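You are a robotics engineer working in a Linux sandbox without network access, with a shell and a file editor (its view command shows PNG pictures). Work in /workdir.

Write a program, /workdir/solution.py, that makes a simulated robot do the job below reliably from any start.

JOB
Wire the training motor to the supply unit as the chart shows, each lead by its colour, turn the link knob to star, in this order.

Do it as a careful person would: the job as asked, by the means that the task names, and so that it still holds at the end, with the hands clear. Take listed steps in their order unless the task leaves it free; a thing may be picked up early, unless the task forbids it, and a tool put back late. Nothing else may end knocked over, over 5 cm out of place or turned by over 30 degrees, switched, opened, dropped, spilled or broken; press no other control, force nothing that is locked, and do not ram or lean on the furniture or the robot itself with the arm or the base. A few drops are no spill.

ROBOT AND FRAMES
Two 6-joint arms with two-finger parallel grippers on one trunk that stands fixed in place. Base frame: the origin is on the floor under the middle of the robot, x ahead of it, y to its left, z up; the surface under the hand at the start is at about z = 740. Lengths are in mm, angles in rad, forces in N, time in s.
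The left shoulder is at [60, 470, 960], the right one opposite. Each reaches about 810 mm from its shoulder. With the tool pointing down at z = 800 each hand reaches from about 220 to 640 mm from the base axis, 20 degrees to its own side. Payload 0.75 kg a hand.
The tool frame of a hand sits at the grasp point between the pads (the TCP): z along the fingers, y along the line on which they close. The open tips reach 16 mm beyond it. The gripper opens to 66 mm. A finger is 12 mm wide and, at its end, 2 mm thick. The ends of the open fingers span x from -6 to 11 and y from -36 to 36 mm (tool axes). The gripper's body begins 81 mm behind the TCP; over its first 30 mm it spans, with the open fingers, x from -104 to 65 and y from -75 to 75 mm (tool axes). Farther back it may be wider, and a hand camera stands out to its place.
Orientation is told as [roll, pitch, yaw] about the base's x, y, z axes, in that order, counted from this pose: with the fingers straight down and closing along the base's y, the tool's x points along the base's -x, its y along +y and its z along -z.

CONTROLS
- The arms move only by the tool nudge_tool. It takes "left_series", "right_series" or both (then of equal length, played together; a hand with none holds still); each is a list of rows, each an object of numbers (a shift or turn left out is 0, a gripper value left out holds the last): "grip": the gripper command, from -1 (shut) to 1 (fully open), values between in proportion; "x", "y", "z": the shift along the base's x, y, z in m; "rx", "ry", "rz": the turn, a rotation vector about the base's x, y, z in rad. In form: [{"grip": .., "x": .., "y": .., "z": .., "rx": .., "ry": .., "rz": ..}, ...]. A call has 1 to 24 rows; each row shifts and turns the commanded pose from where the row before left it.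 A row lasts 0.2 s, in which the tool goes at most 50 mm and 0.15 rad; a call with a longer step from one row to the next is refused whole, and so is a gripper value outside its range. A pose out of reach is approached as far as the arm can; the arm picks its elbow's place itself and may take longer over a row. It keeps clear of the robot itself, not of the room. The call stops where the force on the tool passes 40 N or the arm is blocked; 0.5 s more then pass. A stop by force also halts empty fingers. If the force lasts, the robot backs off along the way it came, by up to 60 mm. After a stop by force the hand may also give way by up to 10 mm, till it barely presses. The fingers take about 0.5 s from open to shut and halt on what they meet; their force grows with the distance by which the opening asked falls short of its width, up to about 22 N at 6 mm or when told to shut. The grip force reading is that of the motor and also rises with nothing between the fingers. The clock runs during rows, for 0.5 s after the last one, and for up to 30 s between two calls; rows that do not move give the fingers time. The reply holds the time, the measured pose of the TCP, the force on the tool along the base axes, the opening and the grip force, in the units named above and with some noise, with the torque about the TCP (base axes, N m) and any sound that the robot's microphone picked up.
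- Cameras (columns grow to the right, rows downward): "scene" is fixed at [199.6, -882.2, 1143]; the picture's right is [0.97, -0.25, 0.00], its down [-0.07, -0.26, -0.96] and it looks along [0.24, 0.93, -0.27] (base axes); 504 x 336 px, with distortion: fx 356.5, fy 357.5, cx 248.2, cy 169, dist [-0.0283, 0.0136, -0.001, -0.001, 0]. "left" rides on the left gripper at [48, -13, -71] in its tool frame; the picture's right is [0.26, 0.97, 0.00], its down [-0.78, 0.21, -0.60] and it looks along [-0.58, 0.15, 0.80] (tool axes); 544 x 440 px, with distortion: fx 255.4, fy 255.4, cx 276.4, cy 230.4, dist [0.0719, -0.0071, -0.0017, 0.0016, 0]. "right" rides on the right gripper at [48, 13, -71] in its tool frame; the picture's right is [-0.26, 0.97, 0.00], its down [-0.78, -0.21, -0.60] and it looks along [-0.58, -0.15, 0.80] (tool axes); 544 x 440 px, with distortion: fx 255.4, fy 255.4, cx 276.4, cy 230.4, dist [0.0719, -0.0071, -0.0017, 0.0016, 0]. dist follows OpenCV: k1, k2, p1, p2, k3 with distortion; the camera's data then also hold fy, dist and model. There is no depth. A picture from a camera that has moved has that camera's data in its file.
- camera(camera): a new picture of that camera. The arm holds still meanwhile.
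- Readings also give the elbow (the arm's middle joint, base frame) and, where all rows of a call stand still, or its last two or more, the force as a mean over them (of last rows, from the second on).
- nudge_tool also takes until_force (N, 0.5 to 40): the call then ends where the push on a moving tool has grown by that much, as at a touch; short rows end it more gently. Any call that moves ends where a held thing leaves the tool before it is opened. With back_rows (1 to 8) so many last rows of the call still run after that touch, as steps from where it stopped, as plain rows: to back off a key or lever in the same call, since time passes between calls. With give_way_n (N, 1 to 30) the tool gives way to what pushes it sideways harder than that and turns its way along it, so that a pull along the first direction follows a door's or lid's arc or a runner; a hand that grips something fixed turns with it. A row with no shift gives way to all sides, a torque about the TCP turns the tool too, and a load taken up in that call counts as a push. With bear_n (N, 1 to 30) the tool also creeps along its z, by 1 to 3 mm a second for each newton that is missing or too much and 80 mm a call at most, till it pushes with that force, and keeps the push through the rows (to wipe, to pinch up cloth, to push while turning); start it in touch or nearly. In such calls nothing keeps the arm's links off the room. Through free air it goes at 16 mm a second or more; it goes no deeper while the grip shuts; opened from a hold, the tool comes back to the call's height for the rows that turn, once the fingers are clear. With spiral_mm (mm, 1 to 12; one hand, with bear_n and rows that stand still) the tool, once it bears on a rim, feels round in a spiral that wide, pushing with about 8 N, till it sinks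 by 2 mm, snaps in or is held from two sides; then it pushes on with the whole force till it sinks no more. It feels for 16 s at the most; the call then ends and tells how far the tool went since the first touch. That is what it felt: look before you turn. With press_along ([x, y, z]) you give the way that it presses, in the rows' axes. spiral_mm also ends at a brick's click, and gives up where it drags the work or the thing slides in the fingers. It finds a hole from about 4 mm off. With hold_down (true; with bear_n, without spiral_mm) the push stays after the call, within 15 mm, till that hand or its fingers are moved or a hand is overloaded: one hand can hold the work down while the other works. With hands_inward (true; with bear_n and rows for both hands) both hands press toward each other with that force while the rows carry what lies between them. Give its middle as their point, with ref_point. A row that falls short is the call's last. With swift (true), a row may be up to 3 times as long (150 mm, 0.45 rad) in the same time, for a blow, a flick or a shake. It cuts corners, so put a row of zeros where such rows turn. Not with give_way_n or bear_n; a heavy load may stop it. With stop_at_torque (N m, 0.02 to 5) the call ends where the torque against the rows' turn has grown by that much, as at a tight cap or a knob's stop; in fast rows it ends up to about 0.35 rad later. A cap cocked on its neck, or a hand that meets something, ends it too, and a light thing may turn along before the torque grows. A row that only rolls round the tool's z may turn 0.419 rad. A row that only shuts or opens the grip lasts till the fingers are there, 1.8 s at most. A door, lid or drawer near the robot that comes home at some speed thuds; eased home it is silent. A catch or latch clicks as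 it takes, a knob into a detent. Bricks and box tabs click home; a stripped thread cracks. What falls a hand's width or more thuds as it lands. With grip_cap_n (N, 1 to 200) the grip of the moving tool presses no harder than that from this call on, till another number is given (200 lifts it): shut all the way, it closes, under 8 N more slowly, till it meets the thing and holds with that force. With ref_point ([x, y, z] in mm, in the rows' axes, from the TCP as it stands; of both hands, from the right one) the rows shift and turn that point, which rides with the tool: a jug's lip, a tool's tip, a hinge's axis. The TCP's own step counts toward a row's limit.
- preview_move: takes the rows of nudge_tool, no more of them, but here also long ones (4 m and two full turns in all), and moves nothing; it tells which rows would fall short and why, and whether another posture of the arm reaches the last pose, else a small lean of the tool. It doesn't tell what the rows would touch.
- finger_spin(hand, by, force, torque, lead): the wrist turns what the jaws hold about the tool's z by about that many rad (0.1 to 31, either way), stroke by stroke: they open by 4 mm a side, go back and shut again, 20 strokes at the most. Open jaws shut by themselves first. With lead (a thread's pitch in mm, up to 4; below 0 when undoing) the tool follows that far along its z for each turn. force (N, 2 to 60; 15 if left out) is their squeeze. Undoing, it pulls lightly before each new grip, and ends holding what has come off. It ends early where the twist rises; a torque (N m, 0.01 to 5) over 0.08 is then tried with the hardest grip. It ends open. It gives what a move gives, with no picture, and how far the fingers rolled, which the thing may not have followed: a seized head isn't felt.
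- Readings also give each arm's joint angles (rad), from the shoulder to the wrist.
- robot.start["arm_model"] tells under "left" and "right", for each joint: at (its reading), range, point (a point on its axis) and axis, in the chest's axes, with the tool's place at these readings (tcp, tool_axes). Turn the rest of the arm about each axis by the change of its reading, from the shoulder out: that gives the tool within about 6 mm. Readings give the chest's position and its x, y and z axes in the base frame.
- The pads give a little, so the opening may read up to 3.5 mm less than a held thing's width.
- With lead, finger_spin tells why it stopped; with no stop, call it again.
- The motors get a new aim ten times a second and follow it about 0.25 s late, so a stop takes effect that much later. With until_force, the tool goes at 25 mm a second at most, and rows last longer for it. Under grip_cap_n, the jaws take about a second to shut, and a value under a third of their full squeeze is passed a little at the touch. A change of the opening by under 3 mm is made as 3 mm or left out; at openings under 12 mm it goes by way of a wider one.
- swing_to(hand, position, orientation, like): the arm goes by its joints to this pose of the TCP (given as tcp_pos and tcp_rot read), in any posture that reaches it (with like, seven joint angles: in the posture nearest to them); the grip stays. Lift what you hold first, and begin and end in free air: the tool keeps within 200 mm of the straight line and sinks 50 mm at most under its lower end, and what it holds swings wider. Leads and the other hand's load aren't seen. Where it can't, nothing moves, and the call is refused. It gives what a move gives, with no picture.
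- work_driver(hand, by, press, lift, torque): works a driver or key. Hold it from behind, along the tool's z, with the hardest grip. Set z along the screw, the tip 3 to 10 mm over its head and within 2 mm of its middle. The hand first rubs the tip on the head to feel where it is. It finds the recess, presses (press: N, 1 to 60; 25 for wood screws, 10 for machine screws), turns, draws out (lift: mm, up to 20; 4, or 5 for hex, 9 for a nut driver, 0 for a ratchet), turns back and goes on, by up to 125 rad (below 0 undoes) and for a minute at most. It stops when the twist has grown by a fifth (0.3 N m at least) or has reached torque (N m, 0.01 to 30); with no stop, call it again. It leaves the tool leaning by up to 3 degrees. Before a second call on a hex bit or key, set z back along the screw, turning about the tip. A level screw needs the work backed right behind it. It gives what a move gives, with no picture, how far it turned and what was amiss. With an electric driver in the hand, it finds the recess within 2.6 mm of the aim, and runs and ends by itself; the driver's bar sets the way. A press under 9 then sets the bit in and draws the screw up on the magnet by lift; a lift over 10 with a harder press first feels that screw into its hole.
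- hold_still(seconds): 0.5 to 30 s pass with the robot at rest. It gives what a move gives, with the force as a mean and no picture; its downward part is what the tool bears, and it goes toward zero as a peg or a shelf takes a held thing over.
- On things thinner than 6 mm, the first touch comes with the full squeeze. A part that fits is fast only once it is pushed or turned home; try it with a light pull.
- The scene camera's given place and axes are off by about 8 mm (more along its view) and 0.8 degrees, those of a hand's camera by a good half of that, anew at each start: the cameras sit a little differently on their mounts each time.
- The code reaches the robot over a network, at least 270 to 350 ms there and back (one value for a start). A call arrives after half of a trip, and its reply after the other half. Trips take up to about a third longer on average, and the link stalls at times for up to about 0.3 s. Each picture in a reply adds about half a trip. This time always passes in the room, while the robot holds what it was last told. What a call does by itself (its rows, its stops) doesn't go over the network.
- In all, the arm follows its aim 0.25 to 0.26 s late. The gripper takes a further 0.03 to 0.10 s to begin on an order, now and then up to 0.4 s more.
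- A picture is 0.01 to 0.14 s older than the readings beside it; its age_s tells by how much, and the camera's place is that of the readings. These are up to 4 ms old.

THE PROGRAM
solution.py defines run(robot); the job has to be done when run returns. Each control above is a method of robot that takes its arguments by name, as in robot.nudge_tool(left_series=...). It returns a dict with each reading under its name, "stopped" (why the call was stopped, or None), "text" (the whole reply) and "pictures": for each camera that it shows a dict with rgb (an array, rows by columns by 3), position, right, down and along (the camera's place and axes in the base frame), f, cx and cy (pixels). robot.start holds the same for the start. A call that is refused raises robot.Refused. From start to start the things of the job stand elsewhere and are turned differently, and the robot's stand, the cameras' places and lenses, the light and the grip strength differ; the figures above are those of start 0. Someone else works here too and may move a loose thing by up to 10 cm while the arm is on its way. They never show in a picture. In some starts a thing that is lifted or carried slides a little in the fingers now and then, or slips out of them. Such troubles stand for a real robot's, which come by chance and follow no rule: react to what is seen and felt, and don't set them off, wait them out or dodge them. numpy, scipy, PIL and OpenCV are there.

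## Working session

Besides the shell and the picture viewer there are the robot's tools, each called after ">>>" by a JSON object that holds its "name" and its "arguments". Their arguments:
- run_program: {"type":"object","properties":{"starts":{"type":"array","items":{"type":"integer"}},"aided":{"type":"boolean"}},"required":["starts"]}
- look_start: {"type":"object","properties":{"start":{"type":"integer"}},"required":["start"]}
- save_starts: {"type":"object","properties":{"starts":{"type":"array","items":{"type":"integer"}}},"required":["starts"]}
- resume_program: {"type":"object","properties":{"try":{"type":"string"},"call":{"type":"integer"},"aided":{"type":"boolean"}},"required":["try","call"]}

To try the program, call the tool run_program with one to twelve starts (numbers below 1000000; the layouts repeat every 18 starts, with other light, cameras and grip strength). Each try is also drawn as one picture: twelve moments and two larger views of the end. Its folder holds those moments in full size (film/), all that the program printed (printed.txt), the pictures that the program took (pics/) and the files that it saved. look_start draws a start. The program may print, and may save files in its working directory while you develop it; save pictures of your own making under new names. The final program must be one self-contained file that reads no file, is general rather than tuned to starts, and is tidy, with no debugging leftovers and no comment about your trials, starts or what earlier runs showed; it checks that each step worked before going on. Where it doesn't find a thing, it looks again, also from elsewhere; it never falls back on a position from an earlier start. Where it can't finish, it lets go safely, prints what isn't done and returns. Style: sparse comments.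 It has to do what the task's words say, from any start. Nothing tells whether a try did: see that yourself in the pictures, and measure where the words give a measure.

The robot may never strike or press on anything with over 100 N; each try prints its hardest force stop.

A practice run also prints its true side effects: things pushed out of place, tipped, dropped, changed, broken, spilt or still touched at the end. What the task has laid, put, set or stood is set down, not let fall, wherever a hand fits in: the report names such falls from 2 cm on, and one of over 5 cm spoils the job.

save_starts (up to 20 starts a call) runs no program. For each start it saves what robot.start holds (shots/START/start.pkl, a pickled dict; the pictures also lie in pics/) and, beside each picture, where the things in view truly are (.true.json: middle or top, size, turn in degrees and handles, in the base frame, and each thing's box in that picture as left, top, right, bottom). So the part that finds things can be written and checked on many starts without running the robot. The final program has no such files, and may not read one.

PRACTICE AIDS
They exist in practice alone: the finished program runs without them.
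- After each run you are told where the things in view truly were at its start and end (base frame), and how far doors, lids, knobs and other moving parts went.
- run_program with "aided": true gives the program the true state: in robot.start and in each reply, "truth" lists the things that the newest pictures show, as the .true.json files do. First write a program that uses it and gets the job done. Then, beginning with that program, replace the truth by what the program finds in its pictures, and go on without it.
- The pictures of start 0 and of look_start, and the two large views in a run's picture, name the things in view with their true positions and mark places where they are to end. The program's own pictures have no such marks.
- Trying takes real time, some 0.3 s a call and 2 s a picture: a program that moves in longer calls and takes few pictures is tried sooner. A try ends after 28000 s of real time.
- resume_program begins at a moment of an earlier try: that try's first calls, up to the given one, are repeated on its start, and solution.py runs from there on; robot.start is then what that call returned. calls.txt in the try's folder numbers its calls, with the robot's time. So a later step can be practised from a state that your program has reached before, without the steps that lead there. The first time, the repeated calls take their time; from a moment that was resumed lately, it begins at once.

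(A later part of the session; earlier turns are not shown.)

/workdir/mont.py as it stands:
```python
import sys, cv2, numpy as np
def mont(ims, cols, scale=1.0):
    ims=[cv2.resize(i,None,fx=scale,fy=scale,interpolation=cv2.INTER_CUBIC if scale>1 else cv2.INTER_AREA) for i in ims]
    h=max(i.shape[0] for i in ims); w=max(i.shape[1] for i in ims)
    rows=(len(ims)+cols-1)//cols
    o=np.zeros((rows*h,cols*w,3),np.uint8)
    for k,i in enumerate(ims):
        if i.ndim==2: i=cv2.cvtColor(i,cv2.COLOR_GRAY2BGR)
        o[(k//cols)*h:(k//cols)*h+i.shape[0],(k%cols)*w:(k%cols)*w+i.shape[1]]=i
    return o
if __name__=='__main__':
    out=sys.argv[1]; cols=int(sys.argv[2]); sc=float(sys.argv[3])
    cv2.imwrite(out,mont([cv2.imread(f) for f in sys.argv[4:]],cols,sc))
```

```bash
cd /workdir && cat src/c_arm.py src/a_base.py
```

```text
# Motion: true poses are turned into joint aims that allow for each joint's friction.

PLAY = np.radians([0.25, 0.72, 0.45, 0.15, 0.12, 0.15])
SAG = np.radians([0.0, -0.5, -1.0, 0.0, 0.2, 0.0])
STIFFNESS = np.array([90.0, 170.0, 200.0, 45.0, 130.0, 30.0])
FULL_OPENING = 66.0
REACH = 588.0
LONGEST_LEAD = 88.0


def edge_points(corners):
    """Points along the edges of a solid that is given by its cross-sections, four corners each."""
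    rings = np.reshape(corners, (-1, 4, 3))[:, [0, 1, 3, 2]]
    edges = [(a, b) for ring in rings for a, b in zip(ring, np.roll(ring, 1, 0))]
    edges += [(a, b) for low, high in zip(rings, rings[1:]) for a, b in zip(low, high)]
    return np.vstack([np.linspace(a, b, int(np.linalg.norm(b - a) / 7) + 2) for a, b in edges])


@functools.lru_cache
def hand_shape(opening):
    """Points on the fingers, their rail, the camera and the gripper's housing, in the tool's axes."""
    blocks = (((-105, -78), (-38, 22), (-75, 75)), ((-95, -66), (36, 66), (-30, 30)), ((-135, -83), (-110, -38), (-40, 40)))
    parts = [finger_corners(opening, side) for side in (1, -1)]
    parts += [[(x, y, z) for z, x, y in itertools.product(*block)] for block in blocks]
    return np.vstack([edge_points(part) for part in parts])


class Trouble(Exception):
    """A step that did not work."""


class Arm:
    def __init__(self, robot, hand):
        self.robot, self.hand, self.side = robot, hand, 1 if hand == "left" else -1
        self.chain = Chain(robot.start, hand)
        self.play, self.aim, self.asked = np.zeros(6), None, None
        self.busy, self.held, self.heard = False, None, ""
        self.read(robot.start)

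    def read(self, reply):
        joints = np.array(reply[self.hand + "_joint angles"])[JOINTS]
        p, _, points, axes = self.chain.links(joints)
        J = np.cross(axes, p - points).T
        self.q = joints + J.T @ np.linalg.solve(J @ J.T + 4e4 * np.eye(3), reply[self.hand + "_tcp_pos"] - p)
        self.force = np.array(reply[self.hand + "_contact_force"], float)
        self.opening = reply[self.hand + "_gripper_width"]
        self.heard += str(reply.get("heard", ""))
        self.reply = reply  #D

    @property
    def pose(self):
        return self.chain.true_pose(self.q)

    def stretch(self, p, R):
        """The distance from the shoulder to the wrist at this pose."""
        chain = self.chain
        return np.linalg.norm(p - R[:, 2] * np.linalg.norm(chain.tcp - chain.points[4]) - chain.points[1])

    def pulled_in(self, p, R):
        """The place moved toward the shoulder as far as it takes to reach it."""
        for _ in range(40):
            if self.stretch(p, R) > REACH + 2:
                p = p + 2 * unit((self.chain.points[1] - p) * [1, 1, 0])
        return p

    def joints_for(self, p, R, near):
        q = self.chain.solve(p, R, near + self.chain.error[:6]) if self.stretch(p, R) < REACH + 12 else None
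        if q is None or (q < self.chain.limits[:, 0] + 0.05).any() or (q > self.chain.limits[:, 1] - 0.05).any():
            raise Trouble(f"the {self.hand} arm cannot reach {np.round(p)}")
        return q - self.chain.error[:6]

    def posture(self, p, R):
        """The joints for a pose anywhere in reach, with the elbow up."""
        offset = p - self.chain.points[1]
        near = np.array([-self.side * np.arctan2(offset[1], offset[0]), 0.3, 1.2, 0, 1.5, 0])
        near[5] = np.angle(np.exp(1j * turn_between(self.chain.pose(near)[1], R) @ self.chain.links(near)[3][5]))
        return self.joints_for(p, R, near)

    def reaches(self, p, R):
        try:
            return self.stretch(p, R) <= REACH and self.posture(p, R) is not None
        except Trouble:
            return False

    def nudge(self, rows, **options):
        reply = self.robot.nudge_tool(**{self.hand + "_series": rows}, **options)
        self.read(reply)
        if reply["stopped"]:
            self.aim, self.play = None, -SAG
            note("STOP", reply["stopped"])  #D
        return reply["stopped"]

    def rows_for(self, aims):
        poses = [self.chain.pose(aim) for aim in aims]
        rows = []
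        for (p0, R0), (p1, R1) in zip(poses, poses[1:]):
            shift, twist = p1 - p0, turn_between(R0, R1)
            n = int(max(np.linalg.norm(shift) / 48, np.linalg.norm(twist) / 0.145)) + 1
            rows += [dict(zip(("x", "y", "z", "rx", "ry", "rz"), map(float, np.r_[shift / 1000, twist] / n)))] * n
        return rows

    def follow(self, path, **options):
        """Runs through a list of joint positions; returns why it stopped, or None."""
        last, play = self.q, self.play
        aims = [last + SAG + play]
        for q in path:
            play = np.clip(play + 15 * (q - last), -PLAY, PLAY)
            aims.append(q + SAG + play)
            last = q
        rows, before = self.rows_for(aims), self.q
        for k in range(0, len(rows), 24):
            stopped = self.nudge(rows[k:k + 24], **options)
            if stopped:
                return stopped
        slipped = (np.abs(self.q - before) > 0.003) & (np.abs(play) == PLAY)
        self.play = np.where(slipped, play, np.clip(play + last - self.q, -PLAY, PLAY))
        return None

    def line(self, poses, step=35.0, start=None, slow=True):
        """Joint positions along straight lines through the poses, slowing toward the end."""
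        path, q = [], self.q if start is None else start
        p0, R0 = self.chain.true_pose(q)
        for k, (p1, R1) in enumerate(poses):
            twist = turn_between(R0, R1)
            n = int(max(np.linalg.norm(p1 - p0) / step, np.linalg.norm(twist) / 0.13)) + 1
            shares = np.arange(1, n + 1) / n
            if slow and k == len(poses) - 1:
                shares = np.r_[shares[:-1], 1 - np.array([0.45, 0.15, 0]) / n]
            for s in shares:
                q = self.joints_for(p0 + s * (p1 - p0), turn(s * twist) @ R0, q)
                path.append(q)
            p0, R0 = p1, R1
        return path

    def sweep(self, start, goal):
        """Joint positions that take the tool straight between two postures and turn it as the joints allow."""
        (p0, R0), (p1, R1) = self.chain.true_pose(start), self.chain.true_pose(goal)
        n = int(max(np.linalg.norm(p1 - p0) / 44, np.abs(goal - start).max() / 0.13, np.linalg.norm(turn_between(R0, R1)) / 0.13)) + 1
        path = []
        for share in np.arange(1, n + 1) / n:
            q = start + share * (goal - start)
            p, R = p0 + share * (p1 - p0), self.chain.true_pose(q)[1]
            path.append(self.joints_for(p, R, q) if self.stretch(p, R) < REACH + 10 else q)
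        return path

    def push(self, point, way, force, R):
        """Slides a point of the tool on with this force and attitude, each joint aimed ahead as far as its softness takes."""
        start = self.q + SAG + self.play if self.aim is None else self.aim
        p = self.pose[0] + self.pose[1] @ point - R @ point
        q = self.joints_for(p + 0.7 * way, R, self.q)
        idle = q + SAG + np.clip(3 * (self.joints_for(p + 5 * way, R, q) - q), -PLAY, PLAY)
        p, R, points, axes = self.chain.links(q + self.chain.error[:6])
        full = idle + np.cross(axes, p + R @ point - points) @ force / 1000 / STIFFNESS
        lead = np.linalg.norm(self.chain.pose(full)[0] - self.chain.pose(self.q)[0])
        # An aim that leads too far is not kept between calls, so such a push is a pulse.
        self.aim = full if lead < LONGEST_LEAD else idle + (full - idle) * 0.85 * LONGEST_LEAD / lead
        return self.nudge(self.rows_for([*np.linspace(start, full, 4), *[full, full, self.aim] * bool(lead >= LONGEST_LEAD)]))

    def ease(self):
        if self.aim is not None:
            start, self.aim, self.play = self.aim, None, np.zeros(6)
            self.nudge(self.rows_for(np.linspace(start, self.q + SAG, 4)))

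    def move(self, p, R, via=(), step=35.0, within=None, **options):
        stopped = self.follow(self.line([*via, (np.asarray(p, float), R)], step), **options)
        for _ in range(4 if within else 0):
            if stopped or np.linalg.norm(self.pose[0] - p) < within:
                break
            stopped = self.follow(self.line([(np.asarray(p, float), R)]), **options)
        return stopped

    def grip(self, opening, **options):
        if opening != self.asked:
            self.nudge([{"grip": float(np.clip(2 * opening / FULL_OPENING - 1, -1, 1))}], **options)
            self.asked = opening

    def look(self):
        reply = self.robot.camera(camera=self.hand)
        self.heard += str(reply.get("heard", ""))
        return View(reply["pictures"][self.hand], self.chain, self.q, self.opening)
"""Wire the training motor to the supply unit as the chart shows, then turn the link knob to star."""
import collections
import functools
import itertools

import cv2
import numpy as np
from scipy import ndimage, sparse
from scipy.optimize import least_squares
from scipy.sparse.linalg import spsolve
from scipy.spatial.transform import Rotation

HANDS = ("left", "right")
JOINTS = [0, 1, 3, 4, 5, 6]
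UP = np.array([0.0, 0.0, 1.0])
BENCH = 740.0
TOOL_DOWN = np.diag([-1.0, 1.0, -1.0])
# A finger's cross-sections: z, least and greatest x, inner and outer y beyond half the opening.
FINGER = [(16, -2.5, 7, 0.3, 2.3), (0, -9, 10, 2.0, 8.7), (-20, -18, 14, 4.0, 17.7), (-38, -26, 22, 5.5, 29),
          (-68, -34, 27, 5.5, 30)]


def unit(v):
    v = np.asarray(v, float)
    return v / np.linalg.norm(v, axis=-1, keepdims=True)


def turn(vector):
    return Rotation.from_rotvec(vector).as_matrix()


def turn_between(a, b):
    return Rotation.from_matrix(b @ a.T).as_rotvec()


def attitude(roll=0.0, pitch=0.0, yaw=0.0):
    return Rotation.from_euler("xyz", [roll, pitch, yaw]).as_matrix() @ TOOL_DOWN


def skew(v):
    return np.cross(np.eye(3), v[..., None, :])


def finger_corners(opening, side):
    """The corners of a finger's cross-sections, in the tool's axes."""
    return np.array([[x, side * (opening / 2 + y), z] for z, front, back, inner, outer in FINGER
                     for x in (front, back) for y in (inner, outer)])


class Chain:
    """An arm's kinematics, with the errors of its joint readings and of its camera's mount."""

    def __init__(self, start, hand):
        model = start["arm_model"][hand]
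        chest = np.array(start["chest position"], float)
        self.at = np.array(model["at"])[JOINTS]
        self.limits = np.array(model["range"])[JOINTS]
        self.points = np.array(model["point"])[JOINTS] + chest
        self.axes = unit(np.array(model["axis"])[JOINTS])
        self.tcp = np.array(model["tcp"]) + chest
        self.tool = Rotation.from_matrix(np.array(model["tool_axes"]).T).as_matrix()
        place, axes = camera_pose(start["pictures"][hand])
        self.mount = self.tool.T @ (place - self.tcp), self.tool.T @ axes
        self.error = np.zeros(12)
        self.tint = np.zeros(2)

    def links(self, q):
        R, t, points, axes = np.eye(3), np.zeros(3), [], []
        for point, axis, step in zip(self.points, self.axes, turn(self.axes * (q - self.at)[:, None])):
            points.append(R @ point + t)
            axes.append(R @ axis)
            t = t + R @ (point - step @ point)
            R = R @ step
        return R @ self.tcp + t, R @ self.tool, np.array(points), np.array(axes)

    def pose(self, q):
        return self.links(q)[:2]

    def true_pose(self, q):
        return self.pose(q + self.error[:6])

    def solve(self, p, R, q):
        """The joints near q for this pose, or None where it is out of reach."""
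        q = np.array(q, float)
        for _ in range(40):
            p0, R0, points, axes = self.links(q)
            miss = np.r_[p - p0, 200 * turn_between(R0, R)]
            if np.linalg.norm(miss) < 0.005:
                return q
            J = np.r_[np.cross(axes, p0 - points).T, 200 * axes.T]
            step = np.linalg.solve(J.T @ J + 4 * np.eye(6), J.T @ miss)
            q += step * min(1.0, 0.4 / np.abs(step).max())
        return None

    def camera(self, q):
        p, R = self.true_pose(q)
        return p + R @ (self.mount[0] + self.error[6:9]), R @ turn(self.error[9:]) @ self.mount[1]

    def camera_slopes(self, q):
        """How the camera's place and turn change with each of the twelve errors."""
        _, R, points, axes = self.links(q + self.error[:6])
        place, none = self.camera(q)[0], np.zeros((3, 3))
        return np.block([[np.cross(axes, place - points).T, R, none], [axes.T, none, R]])


def camera_pose(picture):
    axes = np.column_stack([picture[k] for k in ("right", "down", "along")])
    return np.array(picture["position"], float), Rotation.from_matrix(axes).as_matrix()


class View:
    """A hand camera's picture with the joints at which it was taken."""

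    def __init__(self, picture, chain, q, opening):
        self.rgb, self.chain, self.opening = picture["rgb"], chain, opening
        self.f = np.array([picture["f"], picture.get("fy", picture["f"])])
        self.centre = np.array([picture["cx"], picture["cy"]])
        self.dist = np.array(picture.get("dist", np.zeros(5)), float)
        place, axes = camera_pose(picture)
        R = axes @ chain.mount[1].T
        exact = chain.solve(place - R @ chain.mount[0], R, q)
        self.q = q if exact is None else exact
        self.update()

    def update(self):
        self.place, self.axes = self.chain.camera(self.q)
        self.tcp, self.tool = self.chain.true_pose(self.q)
        self.finger_distance = self.measure_fingers()

    def project(self, points):
        local = (np.asarray(points, float) - self.place) @ self.axes
        depth = np.maximum(local[..., 2], np.hypot(local[..., 0], local[..., 1]) / 2.5)
        x, y = local[..., 0] / depth, local[..., 1] / depth
        r2 = x * x + y * y
        k1, k2, p1, p2, k3 = self.dist
        s = 1 + r2 * (k1 + r2 * (k2 + r2 * k3))
        bent = np.stack([x * s + 2 * p1 * x * y + p2 * (r2 + 2 * x * x),
                         y * s + 2 * p2 * x * y + p1 * (r2 + 2 * y * y)], -1)
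        return bent * self.f + self.centre

    def straighten(self, pixels):
        K = np.array([[self.f[0], 0, self.centre[0]], [0, self.f[1], self.centre[1]], [0, 0, 1]])
        pixels = np.asarray(pixels, float).reshape(-1, 1, 2)
        return cv2.undistortPointsIter(pixels, K, self.dist, None, None, (3, 20, 1e-8))[:, 0]

    def sample(self, image, points):
        pixels = self.project(points).astype(np.float32)
        flat = pixels.reshape(-1, pixels.shape[-2], 2)
        values = cv2.remap(image, flat[..., 0], flat[..., 1], cv2.INTER_LINEAR)
        return values.reshape(pixels.shape[:-1] + image.shape[2:])

    def rays(self, straight):
        return unit(np.c_[straight, np.ones(len(straight))] @ self.axes.T)

    def shows(self, points, margin=3):
        """Which of the points are in the picture and clear of the fingers."""
        free = np.pad(~self.fingers(margin)[2:-2, 2:-2], 2).astype(np.float32)
        return self.sample(free, points) > 0.99

    def fingers(self, margin):
        """Where the fingers hide the scene."""
        return self.finger_distance <= margin

    def measure_fingers(self):
        mask = np.zeros(self.rgb.shape[:2], np.uint8)
        for side in (1, -1):
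            pixels = self.project(self.tcp + finger_corners(self.opening, side) @ self.tool.T)
            for k in range(0, len(pixels) - 4, 4):
                cv2.fillConvexPoly(mask, cv2.convexHull(np.round(pixels[k:k + 8]).astype(np.int32)), 1)
        return np.minimum(cv2.distanceTransform(1 - mask, cv2.DIST_L2, 3), 255).astype(np.uint8)
```

```bash
cd /workdir && cat src/e_plug.py && cat devhead.py devtail.py build.py summ.py
```

```text
# Plugs. A plug's own axes: along its pin, to the left, up; its place is the middle of its body.

HALF_BODY, HALF_WIDTH, PIN_TIP, TAIL_END = 16.0, 6.5, 32.0, 28.0
BODY = np.array([corner * (np.array([HALF_BODY, HALF_WIDTH, HALF_WIDTH]) - 1.1 * (1 - axis))
                 for corner in itertools.product((-1, 1), repeat=3) for axis in np.eye(3)])


def round_part(*sections):
    angles = np.arange(12) * np.pi / 6
    return np.array([[x, r * np.cos(a), r * np.sin(a)] for x, r in sections for a in angles])


TAIL = round_part((-HALF_BODY, 4.4), (-TAIL_END, 2.5))
CORD = round_part((-TAIL_END, 2.5), (-TAIL_END - 10, 4.0))
PIN = round_part((HALF_BODY, 2.0), (PIN_TIP - 1.4, 2.0), (PIN_TIP, 0.9))


def changes(x=(0,), y=(0,), z=(0,), pitch=(0,), yaw=(0,)):
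    return np.array(list(itertools.product(x, y, z, (0,), pitch, yaw)), float)


LYING = changes(np.arange(-4, 4.1), np.arange(-2, 2.1), (-2, 0, 2, 5), (-0.12, 0, 0.12), (-0.1, 0, 0.1))
ON_BENCH = (3, 3, 2.5, 0.03, 0.06, 0.15)
STANDING_OUT = changes(x=np.arange(-13, 3.1, 0.5), y=(-1.5, 0, 1.5))
SLIPPED = changes(x=np.arange(-7, 7.1, 0.7), z=np.arange(-7, 4.1), pitch=np.arange(-0.36, 0.37, 0.04))


class Plug:
    def __init__(self, colour, place, axes, score=0.0):
        self.colour, self.place, self.axes, self.score = colour, np.array(place, float), axes, score

    def at(self, local):
        return self.place + np.asarray(local, float) @ self.axes.T

    def moved(self, change):
        """Shifted and turned in its own axes."""
        return Plug(self.colour, self.at(change[:3]), self.axes @ turn(change[3:]), self.score)

    def solid(self):
        return Solid(self.at([-2, 0, 0]), self.axes, [2 * HALF_BODY + 12, 2 * HALF_WIDTH, 2 * HALF_WIDTH])


class BenchMap:
    """The colours on a patch of the bench, seen from above."""
    CELL = 1.25

    def __init__(self, views, solids, low, high, height):
        self.low, self.height = np.array(low, float), height
        x, y = np.meshgrid(*(np.arange(a, b, self.CELL) for a, b in zip(low, high)), indexing="ij")
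        points = np.dstack([x, y, np.full_like(x, height)])
        names = COLOURS + ("mat",)
        total, weight = np.zeros(x.shape + (len(names),), np.float32), np.zeros(x.shape, np.float32)
        for view in views:
            toward = view.place - points
            distance = np.linalg.norm(toward, axis=2)
            steep = toward[..., 2] / distance
            shown = view.shows(points) & (steep > 0.5) & (distance < 520)
            for solid in solids:
                shown[shown] = ~solid.hides(view, points[shown])
            if shown.any():
                maps, worth = colour_maps(view), (shown * steep ** 4 * (300 / distance) ** 2).astype(np.float32)
                total += worth[..., None] * np.dstack([view.sample(maps[c], points) for c in names])
                weight += worth
        self.known = (weight > 0).astype(np.float32)
        self.maps = dict(zip(names, (total / np.maximum(weight, 1e-6)[..., None]).transpose(2, 0, 1)))

    def value(self, image, points):
        cells = (np.asarray(points)[..., :2] - self.low) / self.CELL
        return ndimage.map_coordinates(image, np.moveaxis(cells, -1, 0), order=1, mode="nearest")

    def plugs(self, colour):
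        """Whatever looks like a plug of this colour, the best first."""
        own = self.maps[colour]
        # Glare turns a black plug's flat top grey, but not its round tail.
        top = own + 0.9 * self.maps["grey"] * (colour == "black")
        core = cv2.GaussianBlur(top, (0, 0), 3.5 / self.CELL)
        around = cv2.blur(self.maps["mat"], (45, 45)) / np.maximum(cv2.blur(self.known, (45, 45)), 0.05)
        peaks = np.argwhere((core == ndimage.maximum_filter(core, 9)) & (core > 0.55) & (around > 0.3))
        parts = [np.array(list(itertools.product(x, y)), float) for x, y in (
            (np.linspace(-14, 14, 8), (-4.5, -1.5, 1.5, 4.5)), (np.linspace(-14, 14, 8), (-12, 12)),
            (np.linspace(-38, -20, 6), (0,)), ((-30, -26, -22, 22, 26, 30), (-7.5, 7.5)), ((40, 43, 46), (-3, 0, 3)),
            ((24, 28), (0,)))]
        weights = (1, -0.6, 0.35, -0.4, -0.3, 0 if colour == "grey" else -0.15)
        yaws = np.arange(72) * np.pi / 36
        frames = turn(yaws[:, None] * UP)
        shifts = np.array(list(itertools.product(np.arange(-8, 8.1, 2), (-1.5, 0, 1.5))))
        found = []
        for peak in sorted(peaks, key=lambda k: -core[tuple(k)])[:25]:
            centre = self.low + peak * self.CELL
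            spots = [centre + np.einsum("aij,spj->aspi", frames[:, :2, :2], shifts[:, None] + part) for part in parts]
            score = sum(w * self.value(image, at).mean(2) for w, image, at in zip(weights, [top, top] + 4 * [own], spots))
            a, s = np.unravel_index(score.argmax(), score.shape)
            found.append(Plug(colour, np.r_[centre + frames[a, :2, :2] @ shifts[s], self.height - 1], frames[a], score.max()))
            plug = found[-1]
            plug.score *= (0.5 + 0.5 * self.cord(plug)) * self.tail_matches(plug) * (1 - 0.7 * self.stripe(plug))
        best = []
        for plug in sorted(found, key=lambda p: -p.score):
            if plug.score > 0.5 and all(np.linalg.norm(plug.place - p.place) > 22 for p in best):
                best.append(plug)
        return best

    def stripe(self, plug):
        """How plainly its colour runs straight on past both ends, as that of a line on the bench does, from 0 to 1."""
        heading = np.linspace(-0.1, 0.1, 9)[:, None, None]
        line = np.r_[-75:-37:4, 38:76:4][:, None] * np.dstack([np.cos(heading), np.sin(heading), 0 * heading])
        left, middle, right = (self.value(self.maps[plug.colour], plug.at(line + [0, y, 0])) for y in (-9, 0, 9))
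        return float(ramp(np.percentile(middle - np.maximum(left, right), 15, axis=-1).max(), 0.1, 0.35))

    def tail_matches(self, plug):
        """Tells black from grey by the tail, from 0 to 1."""
        spots = plug.at([[x, y, 0] for x in np.arange(-34, -18, 2) for y in (-1, 1)])
        blacker = np.mean(self.value(self.maps["black"] - self.maps["grey"], spots))
        return float(ramp({"black": blacker, "grey": -blacker}.get(plug.colour, 1), -0.2, 0.1))

    def cord(self, plug):
        """How plainly a thin cord of its colour runs over the mat from the plug's tail, from 0 to 1."""
        run = np.arange(0, 45, 3.0)
        start, first, second = np.array(list(itertools.product(np.linspace(-0.3, 0.3, 7), *[np.linspace(-0.04, 0.04, 9)] * 2))).T
        heading = start[:, None] + first[:, None] * np.minimum(run, 21) + second[:, None] * np.maximum(run - 21, 0)
        along = np.dstack([-np.cos(heading), np.sin(heading), 0 * heading]) @ plug.axes.T
        line, aside = plug.at([-TAIL_END, 0, 0]) + 3 * np.cumsum(along, 1), 7 * np.cross(UP, along)
        own, mat = self.maps[plug.colour], self.maps["mat"]
        beside = np.maximum(*(self.value(own, line + k * aside) for k in (1, -1)))
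        on_mat = 0.3 + 0.7 * np.minimum(*(self.value(mat, line + k * aside) for k in (1, -1)))
        seen = self.value(self.known, line)
        plain = ramp(self.value(own, line) - beside, 0.1, 0.5) * on_mat
        return float(np.max((plain * seen + 0.5 * (1 - seen)).mean(1)))


def outline(plug, view):
    """Points on the plug's visible edges, in its own axes, with their normals in the picture and their kind."""
    parts = {"body": BODY, "tail": TAIL, "pin": PIN, "cord": CORD}
    pixels = {name: view.project(plug.at(part)).astype(np.float32) for name, part in parts.items()}
    hulls = {name: cv2.convexHull(p, returnPoints=False)[:, 0] for name, p in pixels.items()}
    points, normals, kinds = [], [], []
    for name in ("body", "tail", "pin"):
        others = [pixels[other][hulls[other]] for other in parts if other != name]
        for i, j in zip(hulls[name], np.roll(hulls[name], -1)):
            a, b = pixels[name][i], pixels[name][j]
            n = int(min(np.round(np.linalg.norm(b - a) / 2 + 0.2), 40))
            normal = unit([b[1] - a[1], a[0] - b[0] + 1e-9])
            normal *= np.sign(normal @ (a - pixels[name].mean(0)))
            for share in (np.arange(n) + 0.5) / n:
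                if all(cv2.pointPolygonTest(o, tuple(map(float, a + share * (b - a))), True) < -1.5 for o in others):
                    points.append(parts[name][i] + share * (parts[name][j] - parts[name][i]))
                    normals.append(normal)
                    kinds.append(name)
    return np.array(points), np.array(normals), np.array(kinds)


class EdgeFinder:
    """How well the edges in a picture bear out a plug's outline."""
    OFFSETS = np.arange(-16, 16.01, 0.5)

    def __init__(self, view, colour, solids):
        self.view, self.solids, maps = view, solids, colour_maps(view)
        self.own = maps[colour] + {"black": 0.6 * maps["grey"], "grey": 0.4 * maps["black"]}.get(colour, 0)
        self.image = cv2.GaussianBlur(view.rgb.astype(np.float32), (0, 0), 0.6)
        self.free = np.pad(~view.fingers(3)[2:-2, 2:-2], 2).astype(np.float32)

    def profiles(self, plug):
        """Across each outline point: edges of the right kind, edges of any kind, and how the point moves with the plug."""
        local, normals, kinds = outline(plug, self.view)
        points = plug.at(local)
        keep = self.view.sample(self.free, points) > 0.99
        for solid in self.solids:
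            keep &= ~solid.hides(self.view, points)
        if keep.sum() < 8:
            return (np.zeros((0, len(self.OFFSETS))),) * 2 + (np.zeros((0, 6)), kinds[:0])
        local, normals, kinds, pixels = local[keep], normals[keep], kinds[keep], self.view.project(points[keep])
        lines = (pixels[:, None] + self.OFFSETS[:, None] * normals[:, None]).astype(np.float32)
        image, own, free = (cv2.remap(a, lines[..., 0], lines[..., 1], cv2.INTER_LINEAR) for a in (self.image, self.own, self.free))
        slope = np.linalg.norm(ndimage.gaussian_filter1d(image, 1.2, axis=1, order=1), axis=2) * (free > 0.99)
        level = np.sqrt(image.mean((1, 2)))[:, None]
        own = np.pad(ndimage.uniform_filter1d(own, 4, axis=1), ((0, 0), (4, 4)), mode="edge")
        inner, outer, edge = own[:, :-8], own[:, 8:], slope / (slope + 0.9 * level + 1e-6)
        fitting = np.where(kinds[:, None] == "pin", 0.7 * (1 - 0.8 * outer), 0.1 + 0.2 * inner + 0.7 * ramp(inner - outer, 0, 0.7))
        moves = [self.view.project(plug.moved(d).at(local)) - pixels for d in 1e-3 * np.eye(6)]
        return fitting * edge, edge * ramp(inner, 0.1, 0.5), np.einsum("kni,ni->nk", moves, normals) / 1e-3, kinds


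def fit_plug(plug, views, spread, solids=(), search=None):
    """The pose near the given one that fits the pictures; its score is the share of the outline that is borne out."""
    finders, start, change = [EdgeFinder(v, plug.colour, solids) for v in views], plug, np.zeros(6)
    offsets, prior = EdgeFinder.OFFSETS, np.diag(np.array(spread, float) ** -2)
    for window in (None,) * 2 * (search is not None) + (3.0, 2.0, 1.5, 1.2, 1.2):
        strength, plain, J, kinds = (np.concatenate(a) for a in zip(*(f.profiles(plug) for f in finders)))
        if len(J) < 25:
            return Plug(plug.colour, start.place, start.axes)
        if window is None:
            index = np.clip(np.round(2 * ((search - change) @ J.T - offsets[0])).astype(int), 0, len(offsets) - 1)
            gain = ndimage.gaussian_filter1d(strength, 1.5, axis=1)[np.arange(len(J)), index].sum(1)
            change = search[np.argmax(gain - 0.25 * np.sum(search ** 2 * np.diag(prior), 1))]
        else:
            near = strength * np.exp(-0.5 * (offsets / window) ** 2)
            peak = offsets[near.argmax(1)]
            weight = (strength * (np.abs(offsets - peak[:, None]) <= 1.5)) ** 4
            miss, sure = weight @ offsets / (weight.sum(1) + 1e-12), near.max(1)
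            weight = sure / (1 + (miss / (0.6 * window)) ** 2)
            change = change + np.linalg.solve((J.T * weight) @ J + prior, (J.T * weight) @ miss - prior @ change)
        plug = start.moved(change)
    borne = (plain[np.arange(len(J)), near.argmax(1)] > 0.2) & (np.abs(miss) < 1.5)
    plug.score = float(np.mean(borne[kinds != "pin"]))
    return plug

import pickle, time
LOG = dict(views=[], calls=[], notes=[])
_TXT = open("log.txt", "w")
np.set_printoptions(precision=2, suppress=True, linewidth=220)
def note(*a):
    _TXT.write(f"[{len(LOG['calls'])}] " + " ".join(str(round(float(x), 2)) if isinstance(x, (float, np.floating)) else str(x) for x in a) + "\n"); _TXT.flush()
    if a[0] == "TROUBLE":
        LOG["troubles"] = LOG.get("troubles", 0) + 1
        if LOG["troubles"] > 9: raise RuntimeError("too many troubles")
    if LOG.get("break") == len(LOG["calls"]): LOG["break"] = None; raise Resumed
class Resumed(BaseException): pass
def keep(tag, view, **info):
    LOG["views"].append(dict(tag=tag, call=len(LOG["calls"]), rgb=view.rgb, f=view.f, centre=view.centre, dist=view.dist, q=view.q, opening=view.opening,
        hand="left" if view.chain.points[0][1] > 0 else "right", error=view.chain.error.copy(), **info))
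    note("view", len(LOG["views"]) - 1, tag)
class Recorder:
    def __init__(self, robot):
        self.queue = []; self._r = robot; self.start = robot.start; self.Refused = robot.Refused; LOG["start"] = dict(robot.start)
    def __getattr__(self, name):
        f = getattr(self._r, name)
        def g(**k):
            if self.queue:
                n, _, o = self.queue.pop(0); assert n == name, (n, name, len(LOG["calls"]))
            else: o = f(**k)
            LOG["calls"].append((name, k, {a: b for a, b in o.items() if a != "pictures" or name == "camera"}))
            return o
        return g
def dump():
    pickle.dump(LOG, open("log.pkl", "wb"))
def truth(arm, plug):
    t = [np.array(x["centre"]) for x in arm.reply.get("truth", []) if x["name"] == plug.colour + " plug"]
    if not t: return ""
    c = plug.at([8, 0, 0]); t = min(t, key=lambda x: np.linalg.norm(x - c))
    return f"T{t.astype(int)} e{np.round(c - t, 1)}"
LOG["cands"] = []; LOG["states"] = {}
def state(job):
    P = lambda p: (p.colour, p.place.copy(), p.axes.copy(), p.score)
    LOG["states"][len(LOG["calls"])] = dict(arms=[dict(error=a.chain.error.copy(), tint=a.chain.tint, play=a.play.copy(), asked=a.asked, busy=a.busy, q=a.q.copy(), opening=a.opening) for a in job.arms],
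        units={n: (u.middle.copy(), u.yaw) for n, u in job.units.items()}, wiring=job.wiring, slope=job.slope.copy(), loose=[P(p) for p in job.loose], seated={k: P(p) for k, p in job.seated.items()},
        failures={c: [(p, (*g.spot, g.pitch, g.roll, g.opening)) for p, g in v] for c, v in job.failures.items()})
def restore(robot, run, upto):
    D = pickle.load(open(f"/workdir/runs/{run}/log.pkl", "rb")); call = max(c for c in D["states"] if c <= upto); S = D["states"][call]
    LOG["calls"][:] = D["calls"][:call]; robot.queue = D["calls"][call:upto]; LOG["states"] = {c: s for c, s in D["states"].items() if c <= upto}
    robot.start = LOG["start"] = D["start"]; LOG["truth"] = D["truth"]; job = Job(robot)
    for a, s in zip(job.arms, S["arms"]):
        a.chain.error, a.chain.tint, a.play, a.asked, a.busy, a.q, a.opening = (s[k] for k in ("error", "tint", "play", "asked", "busy", "q", "opening"))
    job.units = {n: Unit(n, *u) for n, u in S["units"].items()}; job.wiring, job.slope = S["wiring"], S["slope"]
    job.loose = [Plug(*p) for p in S["loose"]]; job.seated = {k: Plug(*p) for k, p in S["seated"].items()}
    job.failures = {c: [(p, Grasp(*g)) for p, g in v] for c, v in S.get("failures", {}).items()}
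    for v in D["views"]:
        o = D["calls"][v["call"] - 1][2]
        if call < v["call"] <= upto and "pictures" not in o:
            ch = job.arms[v["hand"] == "right"].chain; p, R = ch.pose(v["q"]); A = R @ ch.mount[1]
            o["pictures"] = {v["hand"]: dict(rgb=v["rgb"], f=v["f"][0], fy=v["f"][1], cx=v["centre"][0], cy=v["centre"][1], dist=v["dist"], position=p + R @ ch.mount[0], right=A[:, 0], down=A[:, 1], along=A[:, 2])}
    return job
def replay(robot, run, upto):
    job = restore(robot, run, upto); LOG["break"] = upto
    try: job.connect(*job.next_task())
    except Resumed: pass
    return job
def pose_truth(arm, colour, near):
    P = [t for t in arm.reply.get("truth", []) if t["name"] == colour + " plug" and np.linalg.norm(t["centre"] - near) < 60]
    return " ".join(f"T{np.array(t['centre']).astype(int)} t{t['tilt']:.0f}" for t in P)
_run = run
def run(robot):
    robot = Recorder(robot)
    LOG["truth"] = robot.start.get("truth")
    try: _run(robot)
    except Exception:
        import traceback; note("CRASH", traceback.format_exc()); print("CRASH")
    finally: dump()
import glob,sys,re
src=''.join(open(f).read() for f in sorted(glob.glob('/workdir/src/*.py')))
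if 'final' in sys.argv: src=''.join(l for l in src.splitlines(True) if not l.rstrip().endswith('#D'))
else: src+=open('/workdir/devhead.py').read()+''.join(open(f).read() for f in sys.argv[1:])+open('/workdir/devtail.py').read()
compile(src,'solution.py','exec'); open('/workdir/solution.py','w').write(src); print(src.count('\n'),'lines')
import sys,glob,re
for d in sorted(glob.glob(f'/workdir/runs/{sys.argv[1]}_*'),key=lambda d:int(d.split('start')[1])):
    L=open(d+'/log.txt').read().splitlines(); n=lambda k:sum(k in l for l in L)
    snaps=[re.search(r'push (\S+ \S+ \S+)',l).group(1).replace(' 0','').replace(' ','/') for l in L if ' push ' in l and 'snap' in l]
    print(d.split('_')[-1],'tasks',n('] TASK'),'seated',n('SEATED'),'scans',n('] loose'),'put',n('put down'),'snaps',' '.join(snaps))
    for l in L:
        if re.search('TROUBLE|MISSED|NOSNAP|RESEAT|CRASH|Error',l) or 'STOP' in l and '-s' in sys.argv: print('    ',l[:130])
```

```bash
cd /workdir && cat dev.py t35.py t37.py show.py; python summ.py 021 -s
```

```text
import glob,pickle,time,sys,json
for f in sorted(glob.glob('/workdir/src/*.py')): exec(compile(open(f).read(),f,'exec'))
from mont import mont
np.set_printoptions(precision=2,suppress=True,linewidth=220)
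def load0(run):
    D=pickle.load(open(f'/workdir/runs/{run}/log.pkl','rb'))
    ch={h:Chain(D['start'],h) for h in HANDS}
    V=[View(l[2]['pictures'][l[1]],ch[l[1]],np.array(l[3][l[1]+'_joint angles'])[JOINTS],l[3][l[1]+'_gripper_width']) for l in D['log']]
    return D,ch,V
def bgr(a): return cv2.cvtColor(np.ascontiguousarray(a),cv2.COLOR_RGB2BGR)
def errstr(e): return f'off {np.degrees(e[:6])} cam {e[6:9]} {np.degrees(e[9:])}'
def load(run):
    import copy
    d=(glob.glob(f'/workdir/runs/{run}') or glob.glob(f'/workdir/runs/{run}*'))[0]
    D=pickle.load(open(d+'/log.pkl','rb'))
    ch={h:Chain(D['start'],h) for h in HANDS};V=[]
    for r in D['views']:
        v=View.__new__(View);v.__dict__.update(r);v.chain=copy.copy(ch[r['hand']]);v.chain.error=r['error'];v.update();V.append(v)
    return D,V
def note(*a): print(*a)
def keep(*a,**k): pass
def load10(s,run='010'):
    D,V=load(f'{run}_start{s}')
    ch={h:Chain(D['start'],h) for h in HANDS}
    for h in HANDS: ch[h].error=D['err'][h]
    for v in V: v.chain=ch[v.hand]; v.update()
    T=D['truth']; P=[]
    for t in T:
        if t['name'].endswith('plug'):
            c=np.array(t['centre']); L=[u for u in T if u['name']==t['name'].replace('plug','lead')]
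            e=min(L[0]['corners'],key=lambda q:np.linalg.norm(q-c)); P.append((t['name'].split()[0],c,unit(c-e)))
    kn=np.array([t for t in T if t['name']=='link knob'][0]['pivot'])
    return D,V,ch,P,kn
def loadc(s,run='010'):
    D,V,ch,P,kn=load10(s,run); C=pickle.load(open(f'/workdir/runs/{run}_start{s}/cal.pkl','rb'))
    for h in ch: ch[h].error=C['err'][h]; ch[h].tint=C['tint'][h]
    for v in V: v.update()
    return D,V,ch,P,kn,{n:Unit(n,*a) for n,a in C['U'].items()},C['marks']
def dots(im,v,X,col=(0,0,255),r=2,sc=1):
    for p in v.project(np.array(X,float).reshape(-1,3)): cv2.circle(im,tuple(np.round(((p+.5)*sc-.5)*8).astype(int)),r*8,col,-1,cv2.LINE_AA,3)
CC=dict(brown=(30,80,160),black=(0,0,0),grey=(150,150,150),blue=(255,60,0),green=(0,180,0),mat=(200,240,255))
def draw_map(m):
    im=sum(m.maps[c][...,None]*np.array(CC[c]) for c in CC)/np.maximum(sum(m.maps.values()),1e-3)[...,None]+(1-m.known[...,None])*[255,200,255]
    return np.ascontiguousarray(np.clip(im,0,255).astype(np.uint8))
def crop(v,plug,txt='',r=60,sc=2,more=()):
    im=cv2.resize(bgr(v.rgb),None,fx=sc,fy=sc,interpolation=cv2.INTER_CUBIC)
    for p,col in list(more)+[(plug,(0,0,255))]:
        L=outline(p,v)[0]
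        if len(L):
            for q in v.project(p.at(L)):
                x,y=np.round((q+.5)*sc-.5).astype(int)
                if 0<=y<im.shape[0] and 0<=x<im.shape[1]: im[y,x]=col
    c=np.clip(v.project(plug.place),0,[543,439]); im=cv2.getRectSubPix(im,(2*r*sc,2*r*sc),tuple(map(float,np.round(c*sc)+.5)))
    cv2.putText(im,txt,(2,12),0,.42,(255,0,255),1); return im
exec(open('dev.py').read())
def job_at(run,call):
    D,V=load(run); S=D['states'][max(c for c in D['states'] if c<=call)]
    class R: start=D['start']
    job=Job(R)
    for a,s in zip(job.arms,S['arms']): a.chain.error,a.chain.tint=s['error'],s['tint']
    job.units={n:Unit(n,*u) for n,u in S['units'].items()}; job.wiring,job.slope=S['wiring'],S['slope']
    job.loose=[Plug(*p) for p in S['loose']]; job.seated={k:Plug(*p) for k,p in S['seated'].items()}
    for v in V: v.chain.tint=job.arms[v.hand=='right'].chain.tint
    return D,V,job
LOG=dict(cands=[],calls=[])
if __name__=='__main__':
    D,V,job=job_at('020_start6',110); v=V[33]; c=np.array([537,-272,743.])
    m=BenchMap([v],job.solids(3),c[:2]-150,c[:2]+150,job.bench(c)+7.5)
    for col in ('black','grey'): print(col,[(p.place,round(p.score,2)) for p in m.plugs(col)])
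    print([(p.place,p.score) for p in job.plugs_in([v],m,'black')],LOG['cands'])
    cv2.imwrite('v/a.png',cv2.resize(draw_map(m),None,fx=3,fy=3))
    p=v.project(c+[0,0,6]).astype(int); print(v.rgb[p[1],p[0]],v.rgb[p[1],p[0]+40],v.rgb[p[1],p[0]-40])
exec(open('t35.py').read().split("if __name__")[0])
def note(*a): pass
run=sys.argv[1]; col=sys.argv[2]
D,V=load(run); call=min(D['states']); D,V,job=job_at(run,call)
W=[v for v in V if v.tag in('survey','sockets') and v.call<=call]
for v in W: v.chain.error=job.arms[v.hand=='right'].chain.error; v.update()
m=BenchMap(W,job.solids(4),(190,-560),(640,560),job.bench([400,0])+7.5)
print([(p.place.astype(int),round(float(p.score),2)) for p in m.plugs(col)])
F=job.plugs_in(W,m,col); print([(p.place.astype(int),round(float(p.score),2)) for p in F])
im=draw_map(m); im=cv2.resize(im,None,fx=1.3,fy=1.3)
ims=[]
for p in F[:5]:
    near=sorted([v for v in W if v.shows(p.at(BODY)).all() and unit(v.place-p.place)[2]>.6],key=lambda v:np.linalg.norm(v.place-p.place))
    ims.append(crop(near[0],p,f'{p.score:.2f}',58,2))
row=np.hstack(ims); out=np.zeros((im.shape[0]+row.shape[0],max(im.shape[1],row.shape[1]),3),np.uint8); out[:im.shape[0],:im.shape[1]]=im; out[im.shape[0]:,:row.shape[1]]=row
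cv2.imwrite('v/a.png',out)
exec(open('dev.py').read())
D,V=load(sys.argv[1]); cols=int(sys.argv[2]); sc=float(sys.argv[3])
idx=[int(a) for a in sys.argv[4:]] or range(len(V))
ims=[]
for i in idx:
    im=bgr(V[i].rgb); cv2.putText(im,f'{i} {V[i].tag}',(4,16),0,.6,(0,0,255),2); ims.append(im)
cv2.imwrite('v/a.png',mont(ims,cols,sc))
start0 tasks 10 seated 10 scans 2 put 0 snaps 21/-0.7 21/-0.7 21/-0.7 21/-0.7 21/-0.7 18/-0.7 18/-0.7 21/-0.7 21/-0.7 22/-2.5
     [136] MISSED
start1 tasks 20 seated 8 scans 5 put 2 snaps 22/-2.5 22/-2.5 18/-0.7 21/-0.7 22/-2.5 22/-2.5 21/-0.7 21/-0.7
     [206] TROUBLE the fingers did not close on the green plug
     [243] TROUBLE the fingers did not close on the green plug
     [371] TROUBLE the grey plug is not where it was
     [422] TROUBLE the right hand has no clear way
     [426] TROUBLE the right hand has no clear way
     [430] TROUBLE the right hand has no clear way
     [434] TROUBLE the right hand has no clear way
     [438] TROUBLE the right hand has no clear way
     [442] TROUBLE the right hand has no clear way
     [446] TROUBLE the right hand has no clear way
     [446] CRASH Traceback (most recent call last):
         note("TROUBLE", trouble)  #D
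         if LOG["troubles"] > 9: raise RuntimeError("too many troubles")
     RuntimeError: too many troubles
start2 tasks 14 seated 10 scans 3 put 2 snaps 18/-0.7 18/-0.7 18/-0.7 22/-2.5 22/-2.5 22/-2.5 21/-0.7 22/-2.5 22/-2.5 21/-0.7
     [247] MISSED
     [275] TROUBLE the fingers do not get down beside the brown plug
     [350] TROUBLE the brown plug has moved
start4 tasks 16 seated 10 scans 3 put 0 snaps 21/-0.7 21/-0.7 18/-0.7 22/-2.5 18/-0.7 22/-2.5 18/-0.7 21/-0.7 22/-2.5 18/-0.7
     [124] TROUBLE the fingers do not get down beside the grey plug
     [232] TROUBLE the fingers do not get down beside the black plug
     [368] TROUBLE the fingers do not get down beside the grey plug
     [378] TROUBLE the fingers do not get down beside the grey plug
     [388] TROUBLE the fingers do not get down beside the grey plug
     [398] TROUBLE the fingers do not get down beside the grey plug
     [420] MISSED
start6 tasks 17 seated 10 scans 3 put 4 snaps 21/-0.7 18/-0.7 21/-0.7 21/-0.7 22/-2.5 22/-2.5 22/-2.5 18/-0.7 24/1 21/-0.7
     [225] TROUBLE the fingers do not get down beside the green plug
     [257] TROUBLE the brown plug sits badly in the fingers
     [346] TROUBLE the black plug is not where it was
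     [377] STOP stopped in row 3 (right hand): the arm was blocked; the commanded pose is now the measured one
     [379] NOSNAP motor brown T[ 518 -120  788] t91
     [382] RESEAT motor brown 2.46 right
     [397] STOP stopped in row 3 (right hand): the force on the tool passed its limit at 40 N (the readings are from after the stop); t
     [438] STOP stopped in row 4 (right hand): the held thing left the tool; the commanded pose is now the measured one
     [448] TROUBLE the fingers do not get down beside the black plug
     [463] TROUBLE the black plug sits badly in the fingers
     [502] RESEAT motor brown 2.87 right
     [518] STOP stopped in row 3 (right hand): the arm was blocked (hand on something outside); the commanded pose is now the measured 
     [519] STOP stopped in row 6 (right hand): the arm was blocked (hand on something outside); the commanded pose is now the measured 
     [520] STOP stopped in row 5 (right hand): the force on the tool passed its limit at 40 N (the readings are from after the stop); t
     [521] STOP stopped in row 6 (right hand): the arm was blocked; the commanded pose is now the measured one
     [522] STOP stopped in row 4 (right hand): the force on the tool passed its limit at 40 N (the readings are from after the stop); t
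     [524] NOSNAP motor brown T[ 522 -120  788] t91
start7 tasks 11 seated 10 scans 4 put 0 snaps 22/-2.5 22/-2.5 21/-0.7 21/-0.7 22/-2.5 22/-2.5 21/-0.7 21/-0.7 22/-2.5 22/-2.5
     [285] MISSED
     [333] TROUBLE the grey plug is not where it was
start8 tasks 12 seated 10 scans 2 put 0 snaps 21/-0.7 18/-0.7 21/-0.7 21/-0.7 18/-0.7 22/-2.5 22/-2.5 22/-2.5 22/-2.5 22/-2.5
     [276] TROUBLE the fingers do not get down beside the brown plug
     [316] TROUBLE the fingers do not get down beside the blue plug
start10 tasks 10 seated 10 scans 2 put 0 snaps 22/-2.5 18/-0.7 22/-2.5 22/-2.5 21/-0.7 24/-1 22/-2.5 22/-2.5 22/-2.5 18/-0.7
start11 tasks 10 seated 10 scans 2 put 0 snaps 21/-0.7 18/-0.7 18/-0.7 26/-1/-1.5 22/-2.5 22/-2.5 21/-0.7 21/-0.7 18/-0.7 18/-0.7
start13 tasks 10 seated 10 scans 2 put 0 snaps 22/-2.5 21/-0.7 18/-0.7 18/-0.7 21/-0.7 22/-2.5 22/-2.5 21/-0.7 22/-2.5 22/-2.5
     [136] MISSED
start14 tasks 12 seated 10 scans 4 put 2 snaps 22/-2.5 22/-2.5 22/-2.5 22/-2.5 21/-0.7 22/-2.5 18/-0.7 18/-0.7 22/-2.5 21/-0.7
     [72] TROUBLE the left arm cannot reach [359.   2. 783.]
     [368] STOP stopped in row 5 (left hand): the arm was blocked; the commanded pose is now the measured one
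start16 tasks 13 seated 10 scans 4 put 1 snaps 22/-2.5 22/-2.5 22/-2.5 18/-0.7 26/-1/1.5 21/-0.7 22/-2.5 22/-2.5 21/-0.7 22/-2.5
     [109] MISSED
     [342] TROUBLE the grey plug is not where it was
     [384] MISSED
     [396] MISSED
     [408] MISSED
     [420] MISSED
     [432] MISSED
     [446] NOSNAP motor grey 
     [488] TROUBLE the grey plug sits badly in the fingers
     [513] MISSED
```

```bash
cd /workdir && grep -v -E "^\[[0-9]+\]   (in|push)" runs/021_start1/log.txt | sed -n '/^\[19[0-9]\]/,$p' | cut -c1-210 | head -110
```

```text
[191] view 48 survey
[193] view 49 survey
[195] view 50 survey
[195] loose brown[ 366 -282]1.65 black[ 482 -334]1.62 black[314  91]1.57 grey[ 394 -136]1.32 blue[ 419 -275]1.66 blue[356  94]1.57 green[ 519 -255]1.66
[195] TASK green motor right 15.0 [ 519.1  -255.75  745.34]
[197] view 51 above green
[197] grasp inf None
[197] grasp 6.17 (array([-11. ,   0. ,   0.4]), array([15., 26.]), 18)
[200] view 52 near green
[200] near [ 518.68 -256.56  744.47] 5.11 [0.93 0.54] 1.0 1.0 T[ 520 -260  746] e[ 1.9 -3.9 -1.4]
[204]   down [-1.88  1.26  1.35] [2.8 3.2 5.7]
[205] shut 0.0 [-10.45  -0.    24.69] 14.66 T[ 522 -260  747] e[ 2.2 -2.8 -1.1]
[206] TROUBLE the fingers did not close on the green plug
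[206] TASK brown motor right 15.0 [ 366.49 -282.67  746.01]
[209] view 53 above brown
[209] grasp 0.38 (array([-4. ,  0. , -2.8]), array([15.,  0.]), 26)
[212] view 54 near brown
[212] near [ 364.99 -282.92  746.02] 5.48 [-1.04 -2.08] 0.98 1.0 T[ 363 -288  746] e[ 1.4 -2.9 -0.1]
[215]   down [-1.82  0.5   0.44] [-5.7 -3.2  2.3]
[216] shut 12.2 [-4.05 -0.   15.14] 14.84 T[ 362 -288  747] e[ 2.9 -2.9 -1.1]
[219] view 55 held brown
[219] hold 12.2 1.0 [ 2.13 -0.41  1.  ] 1.13 T[ 486 -162  786] e[ 4.7 -3.  -1.1]
[219] ring [-0.   -0.11  0.03] roll 0.0 474.88
[232] SEATED motor brown T[ 522 -170  788] t90
[232] TASK green motor right 15.0 [ 518.44 -255.88  745.3 ]
[235] view 56 above green
[235] grasp inf None
[235] grasp 7.36 (array([-21. ,   0. ,   0.4]), array([15., 26.]), 18)
[238] view 57 near green
[238] near [ 520.58 -259.2   744.07] 4.72 [0.02 0.79] 1.0 1.0 T[ 521 -262  746] e[ 2.7 -4.6 -1.9]
[241]   down [ 0.26 -0.48  0.42] [-7.9 -4.7  6.2]
[242] shut 1.8 [-17.43   0.    20.79] 15.3 T[ 517 -266  746] e[ 6.5 -0.7 -2. ]
[243] TROUBLE the fingers did not close on the green plug
[243] TASK black motor right 15.0 [ 482.65 -334.58  743.93]
[246] view 58 above black
[246] grasp 0.39 (array([-4. ,  0. , -2.8]), array([15.,  0.]), 26)
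[249] view 59 near black
[249] near [ 481.72 -331.35  745.09] 5.23 [ 0.12 -0.42] 0.99 1.0 T[ 481 -336  746] e[ 1.  -3.3 -0.9]
[252]   down [-0.27  0.85  0.28] [-1.  -0.1  2.3]
[253] shut 12.0 [-2.55 -0.   14.28] 15.08 T[ 481 -336  747] e[ 2.2 -3.3 -1.9]
[256] view 60 held black
[256] hold 12.0 1.0 [ 3.08  0.25 -0.14] 0.39 T[ 487 -123  787] e[ 5.2 -3.4 -1.7]
[256] ring [-0.   -0.18 -0.24] roll -0.0 501.65
[270] SEATED motor black T[ 522 -130  788] t90
[273] view 61 survey
[275] view 62 survey
[277] view 63 survey
[279] view 64 survey
[281] view 65 survey
[284] view 66 survey
[286] view 67 survey
[288] view 68 survey
[290] view 69 survey
[292] view 70 survey
[292] loose black[311  95]1.48 grey[577 346]1.02 blue[ 418 -278]1.64 blue[358 101]1.56 green[ 518 -262]1.66
[292] TASK black supply left 15.0 [311.17  95.9  746.08]
[294] view 71 above black
[294] grasp 0.41 (array([-4. ,  0. , -2.8]), array([15.,  0.]), 26)
[297] view 72 near black
[297] near [311.39  96.03 748.79] 9.1 [-1.96 -8.34] 0.85 0.77 T[305 106 748] e[ 4.5 -2.2  0.5]
[301]   down [ 0.78 -0.11 -0.07] [ 4.6 -7.9 -4.8]
[302] shut 12.0 [-0.43  0.   14.26] 15.06 T[308 108 748] e[ 2.4 -4.   0.5]
[305] view 73 held black
[305] hold 12.0 0.92 [1.81 0.69 0.82] 1.44 T[486 114 786] e[ 4.3 -3.6 -1.2]
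[305] ring [-0.   -0.21  0.04] roll 0.0 514.76
[319] SEATED supply black T[522 120 788] t90
[319] TASK blue supply left 15.0 [358.61 101.61 746.88]
[322] view 74 above blue
[322] grasp 2.59 (array([-4. ,  0. , -1.2]), array([15.,  0.]), 26)
[325] view 75 near blue
[325] near [363.21 109.95 746.28] 7.01 [-1.03  1.95] 1.0 1.0 T[355 119 747] e[ 4.4 -2.  -0.9]
[328]   down [ 1.19 -0.55 -0.3 ] [-1.   1.8  3.5]
[329] shut 12.2 [-1.19  0.   15.22] 15.16 T[357 121 747] e[ 2.9 -3.7 -0.9]
[332] view 76 held blue
[332] hold 12.2 1.0 [1.9  0.69 0.78] 0.43 T[490  33 787] e[ 3.4 -3.5 -1.1]
[332] ring [0.   0.06 0.08] roll -12.0 542.61
[345] SEATED supply blue T[522  40 788] t90
[348] view 77 survey
[350] view 78 survey
[352] view 79 survey
[354] view 80 survey
[356] view 81 survey
[359] view 82 survey
[361] view 83 survey
[363] view 84 survey
[365] view 85 survey
[367] view 86 survey
[367] loose grey[561 346]0.97 blue[ 417 -280]1.65 green[ 517 -262]1.67
[367] TASK grey motor left None [561.43 346.29 743.64]
[371] view 87 above grey
[371] TROUBLE the grey plug is not where it was
[374] view 88 survey
[376] view 89 survey
[378] view 90 survey
[380] view 91 survey
[382] view 92 survey
[385] view 93 survey
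[387] view 94 survey
[389] view 95 survey
[391] view 96 survey
[393] view 97 survey
[393] loose blue[ 417 -280]1.65 green[ 517 -262]1.66
[393] TASK blue motor right 15.0 [ 417.59 -280.32  746.56]
[395] view 98 above blue
[395] grasp 0.42 (array([-4. ,  0. , -2.8]), array([15.,  0.]), 26)
[398] view 99 near blue
[398] near [ 416.07 -280.36  745.74] 5.57 [-0.92 -1.2 ] 1.0 1.0 T[ 412 -285  746] e[ 1.1 -2.8 -0.4]
[401]   down [ 0.64 -1.27  0.04] [-4.4 -1.6  2.3]
[402] shut 12.2 [-1.99  0.   14.42] 15.2 T[ 410 -284  748] e[ 2.5 -3.5 -2.4]
[405] view 100 held blue
```

```bash
cd /workdir && ls runs/021_start1 runs/021_start1/film; ls runs | tail -20
```

```text
runs/021_start1:
calls.txt
film
film.png
log.pkl
log.txt
pics
printed.txt
solution.py

runs/021_start1/film:
00_0s.png
01_24s.png
02_54s.png
03_111s.png
04_165s.png
05_210s.png
06_263s.png
07_327s.png
08_407s.png
09_563s.png
10_696s.png
11_835s.png
018_start10
019_start10
020_start0
020_start1
020_start10
020_start13
020_start4
020_start6
021_start0
021_start1
021_start10
021_start11
021_start13
021_start14
021_start16
021_start2
021_start4
021_start6
021_start7
021_start8
```

```bash
cd /workdir && python show.py 021_start1 3 1 51 52 57 68 69 85
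```

```text
(no output)
```

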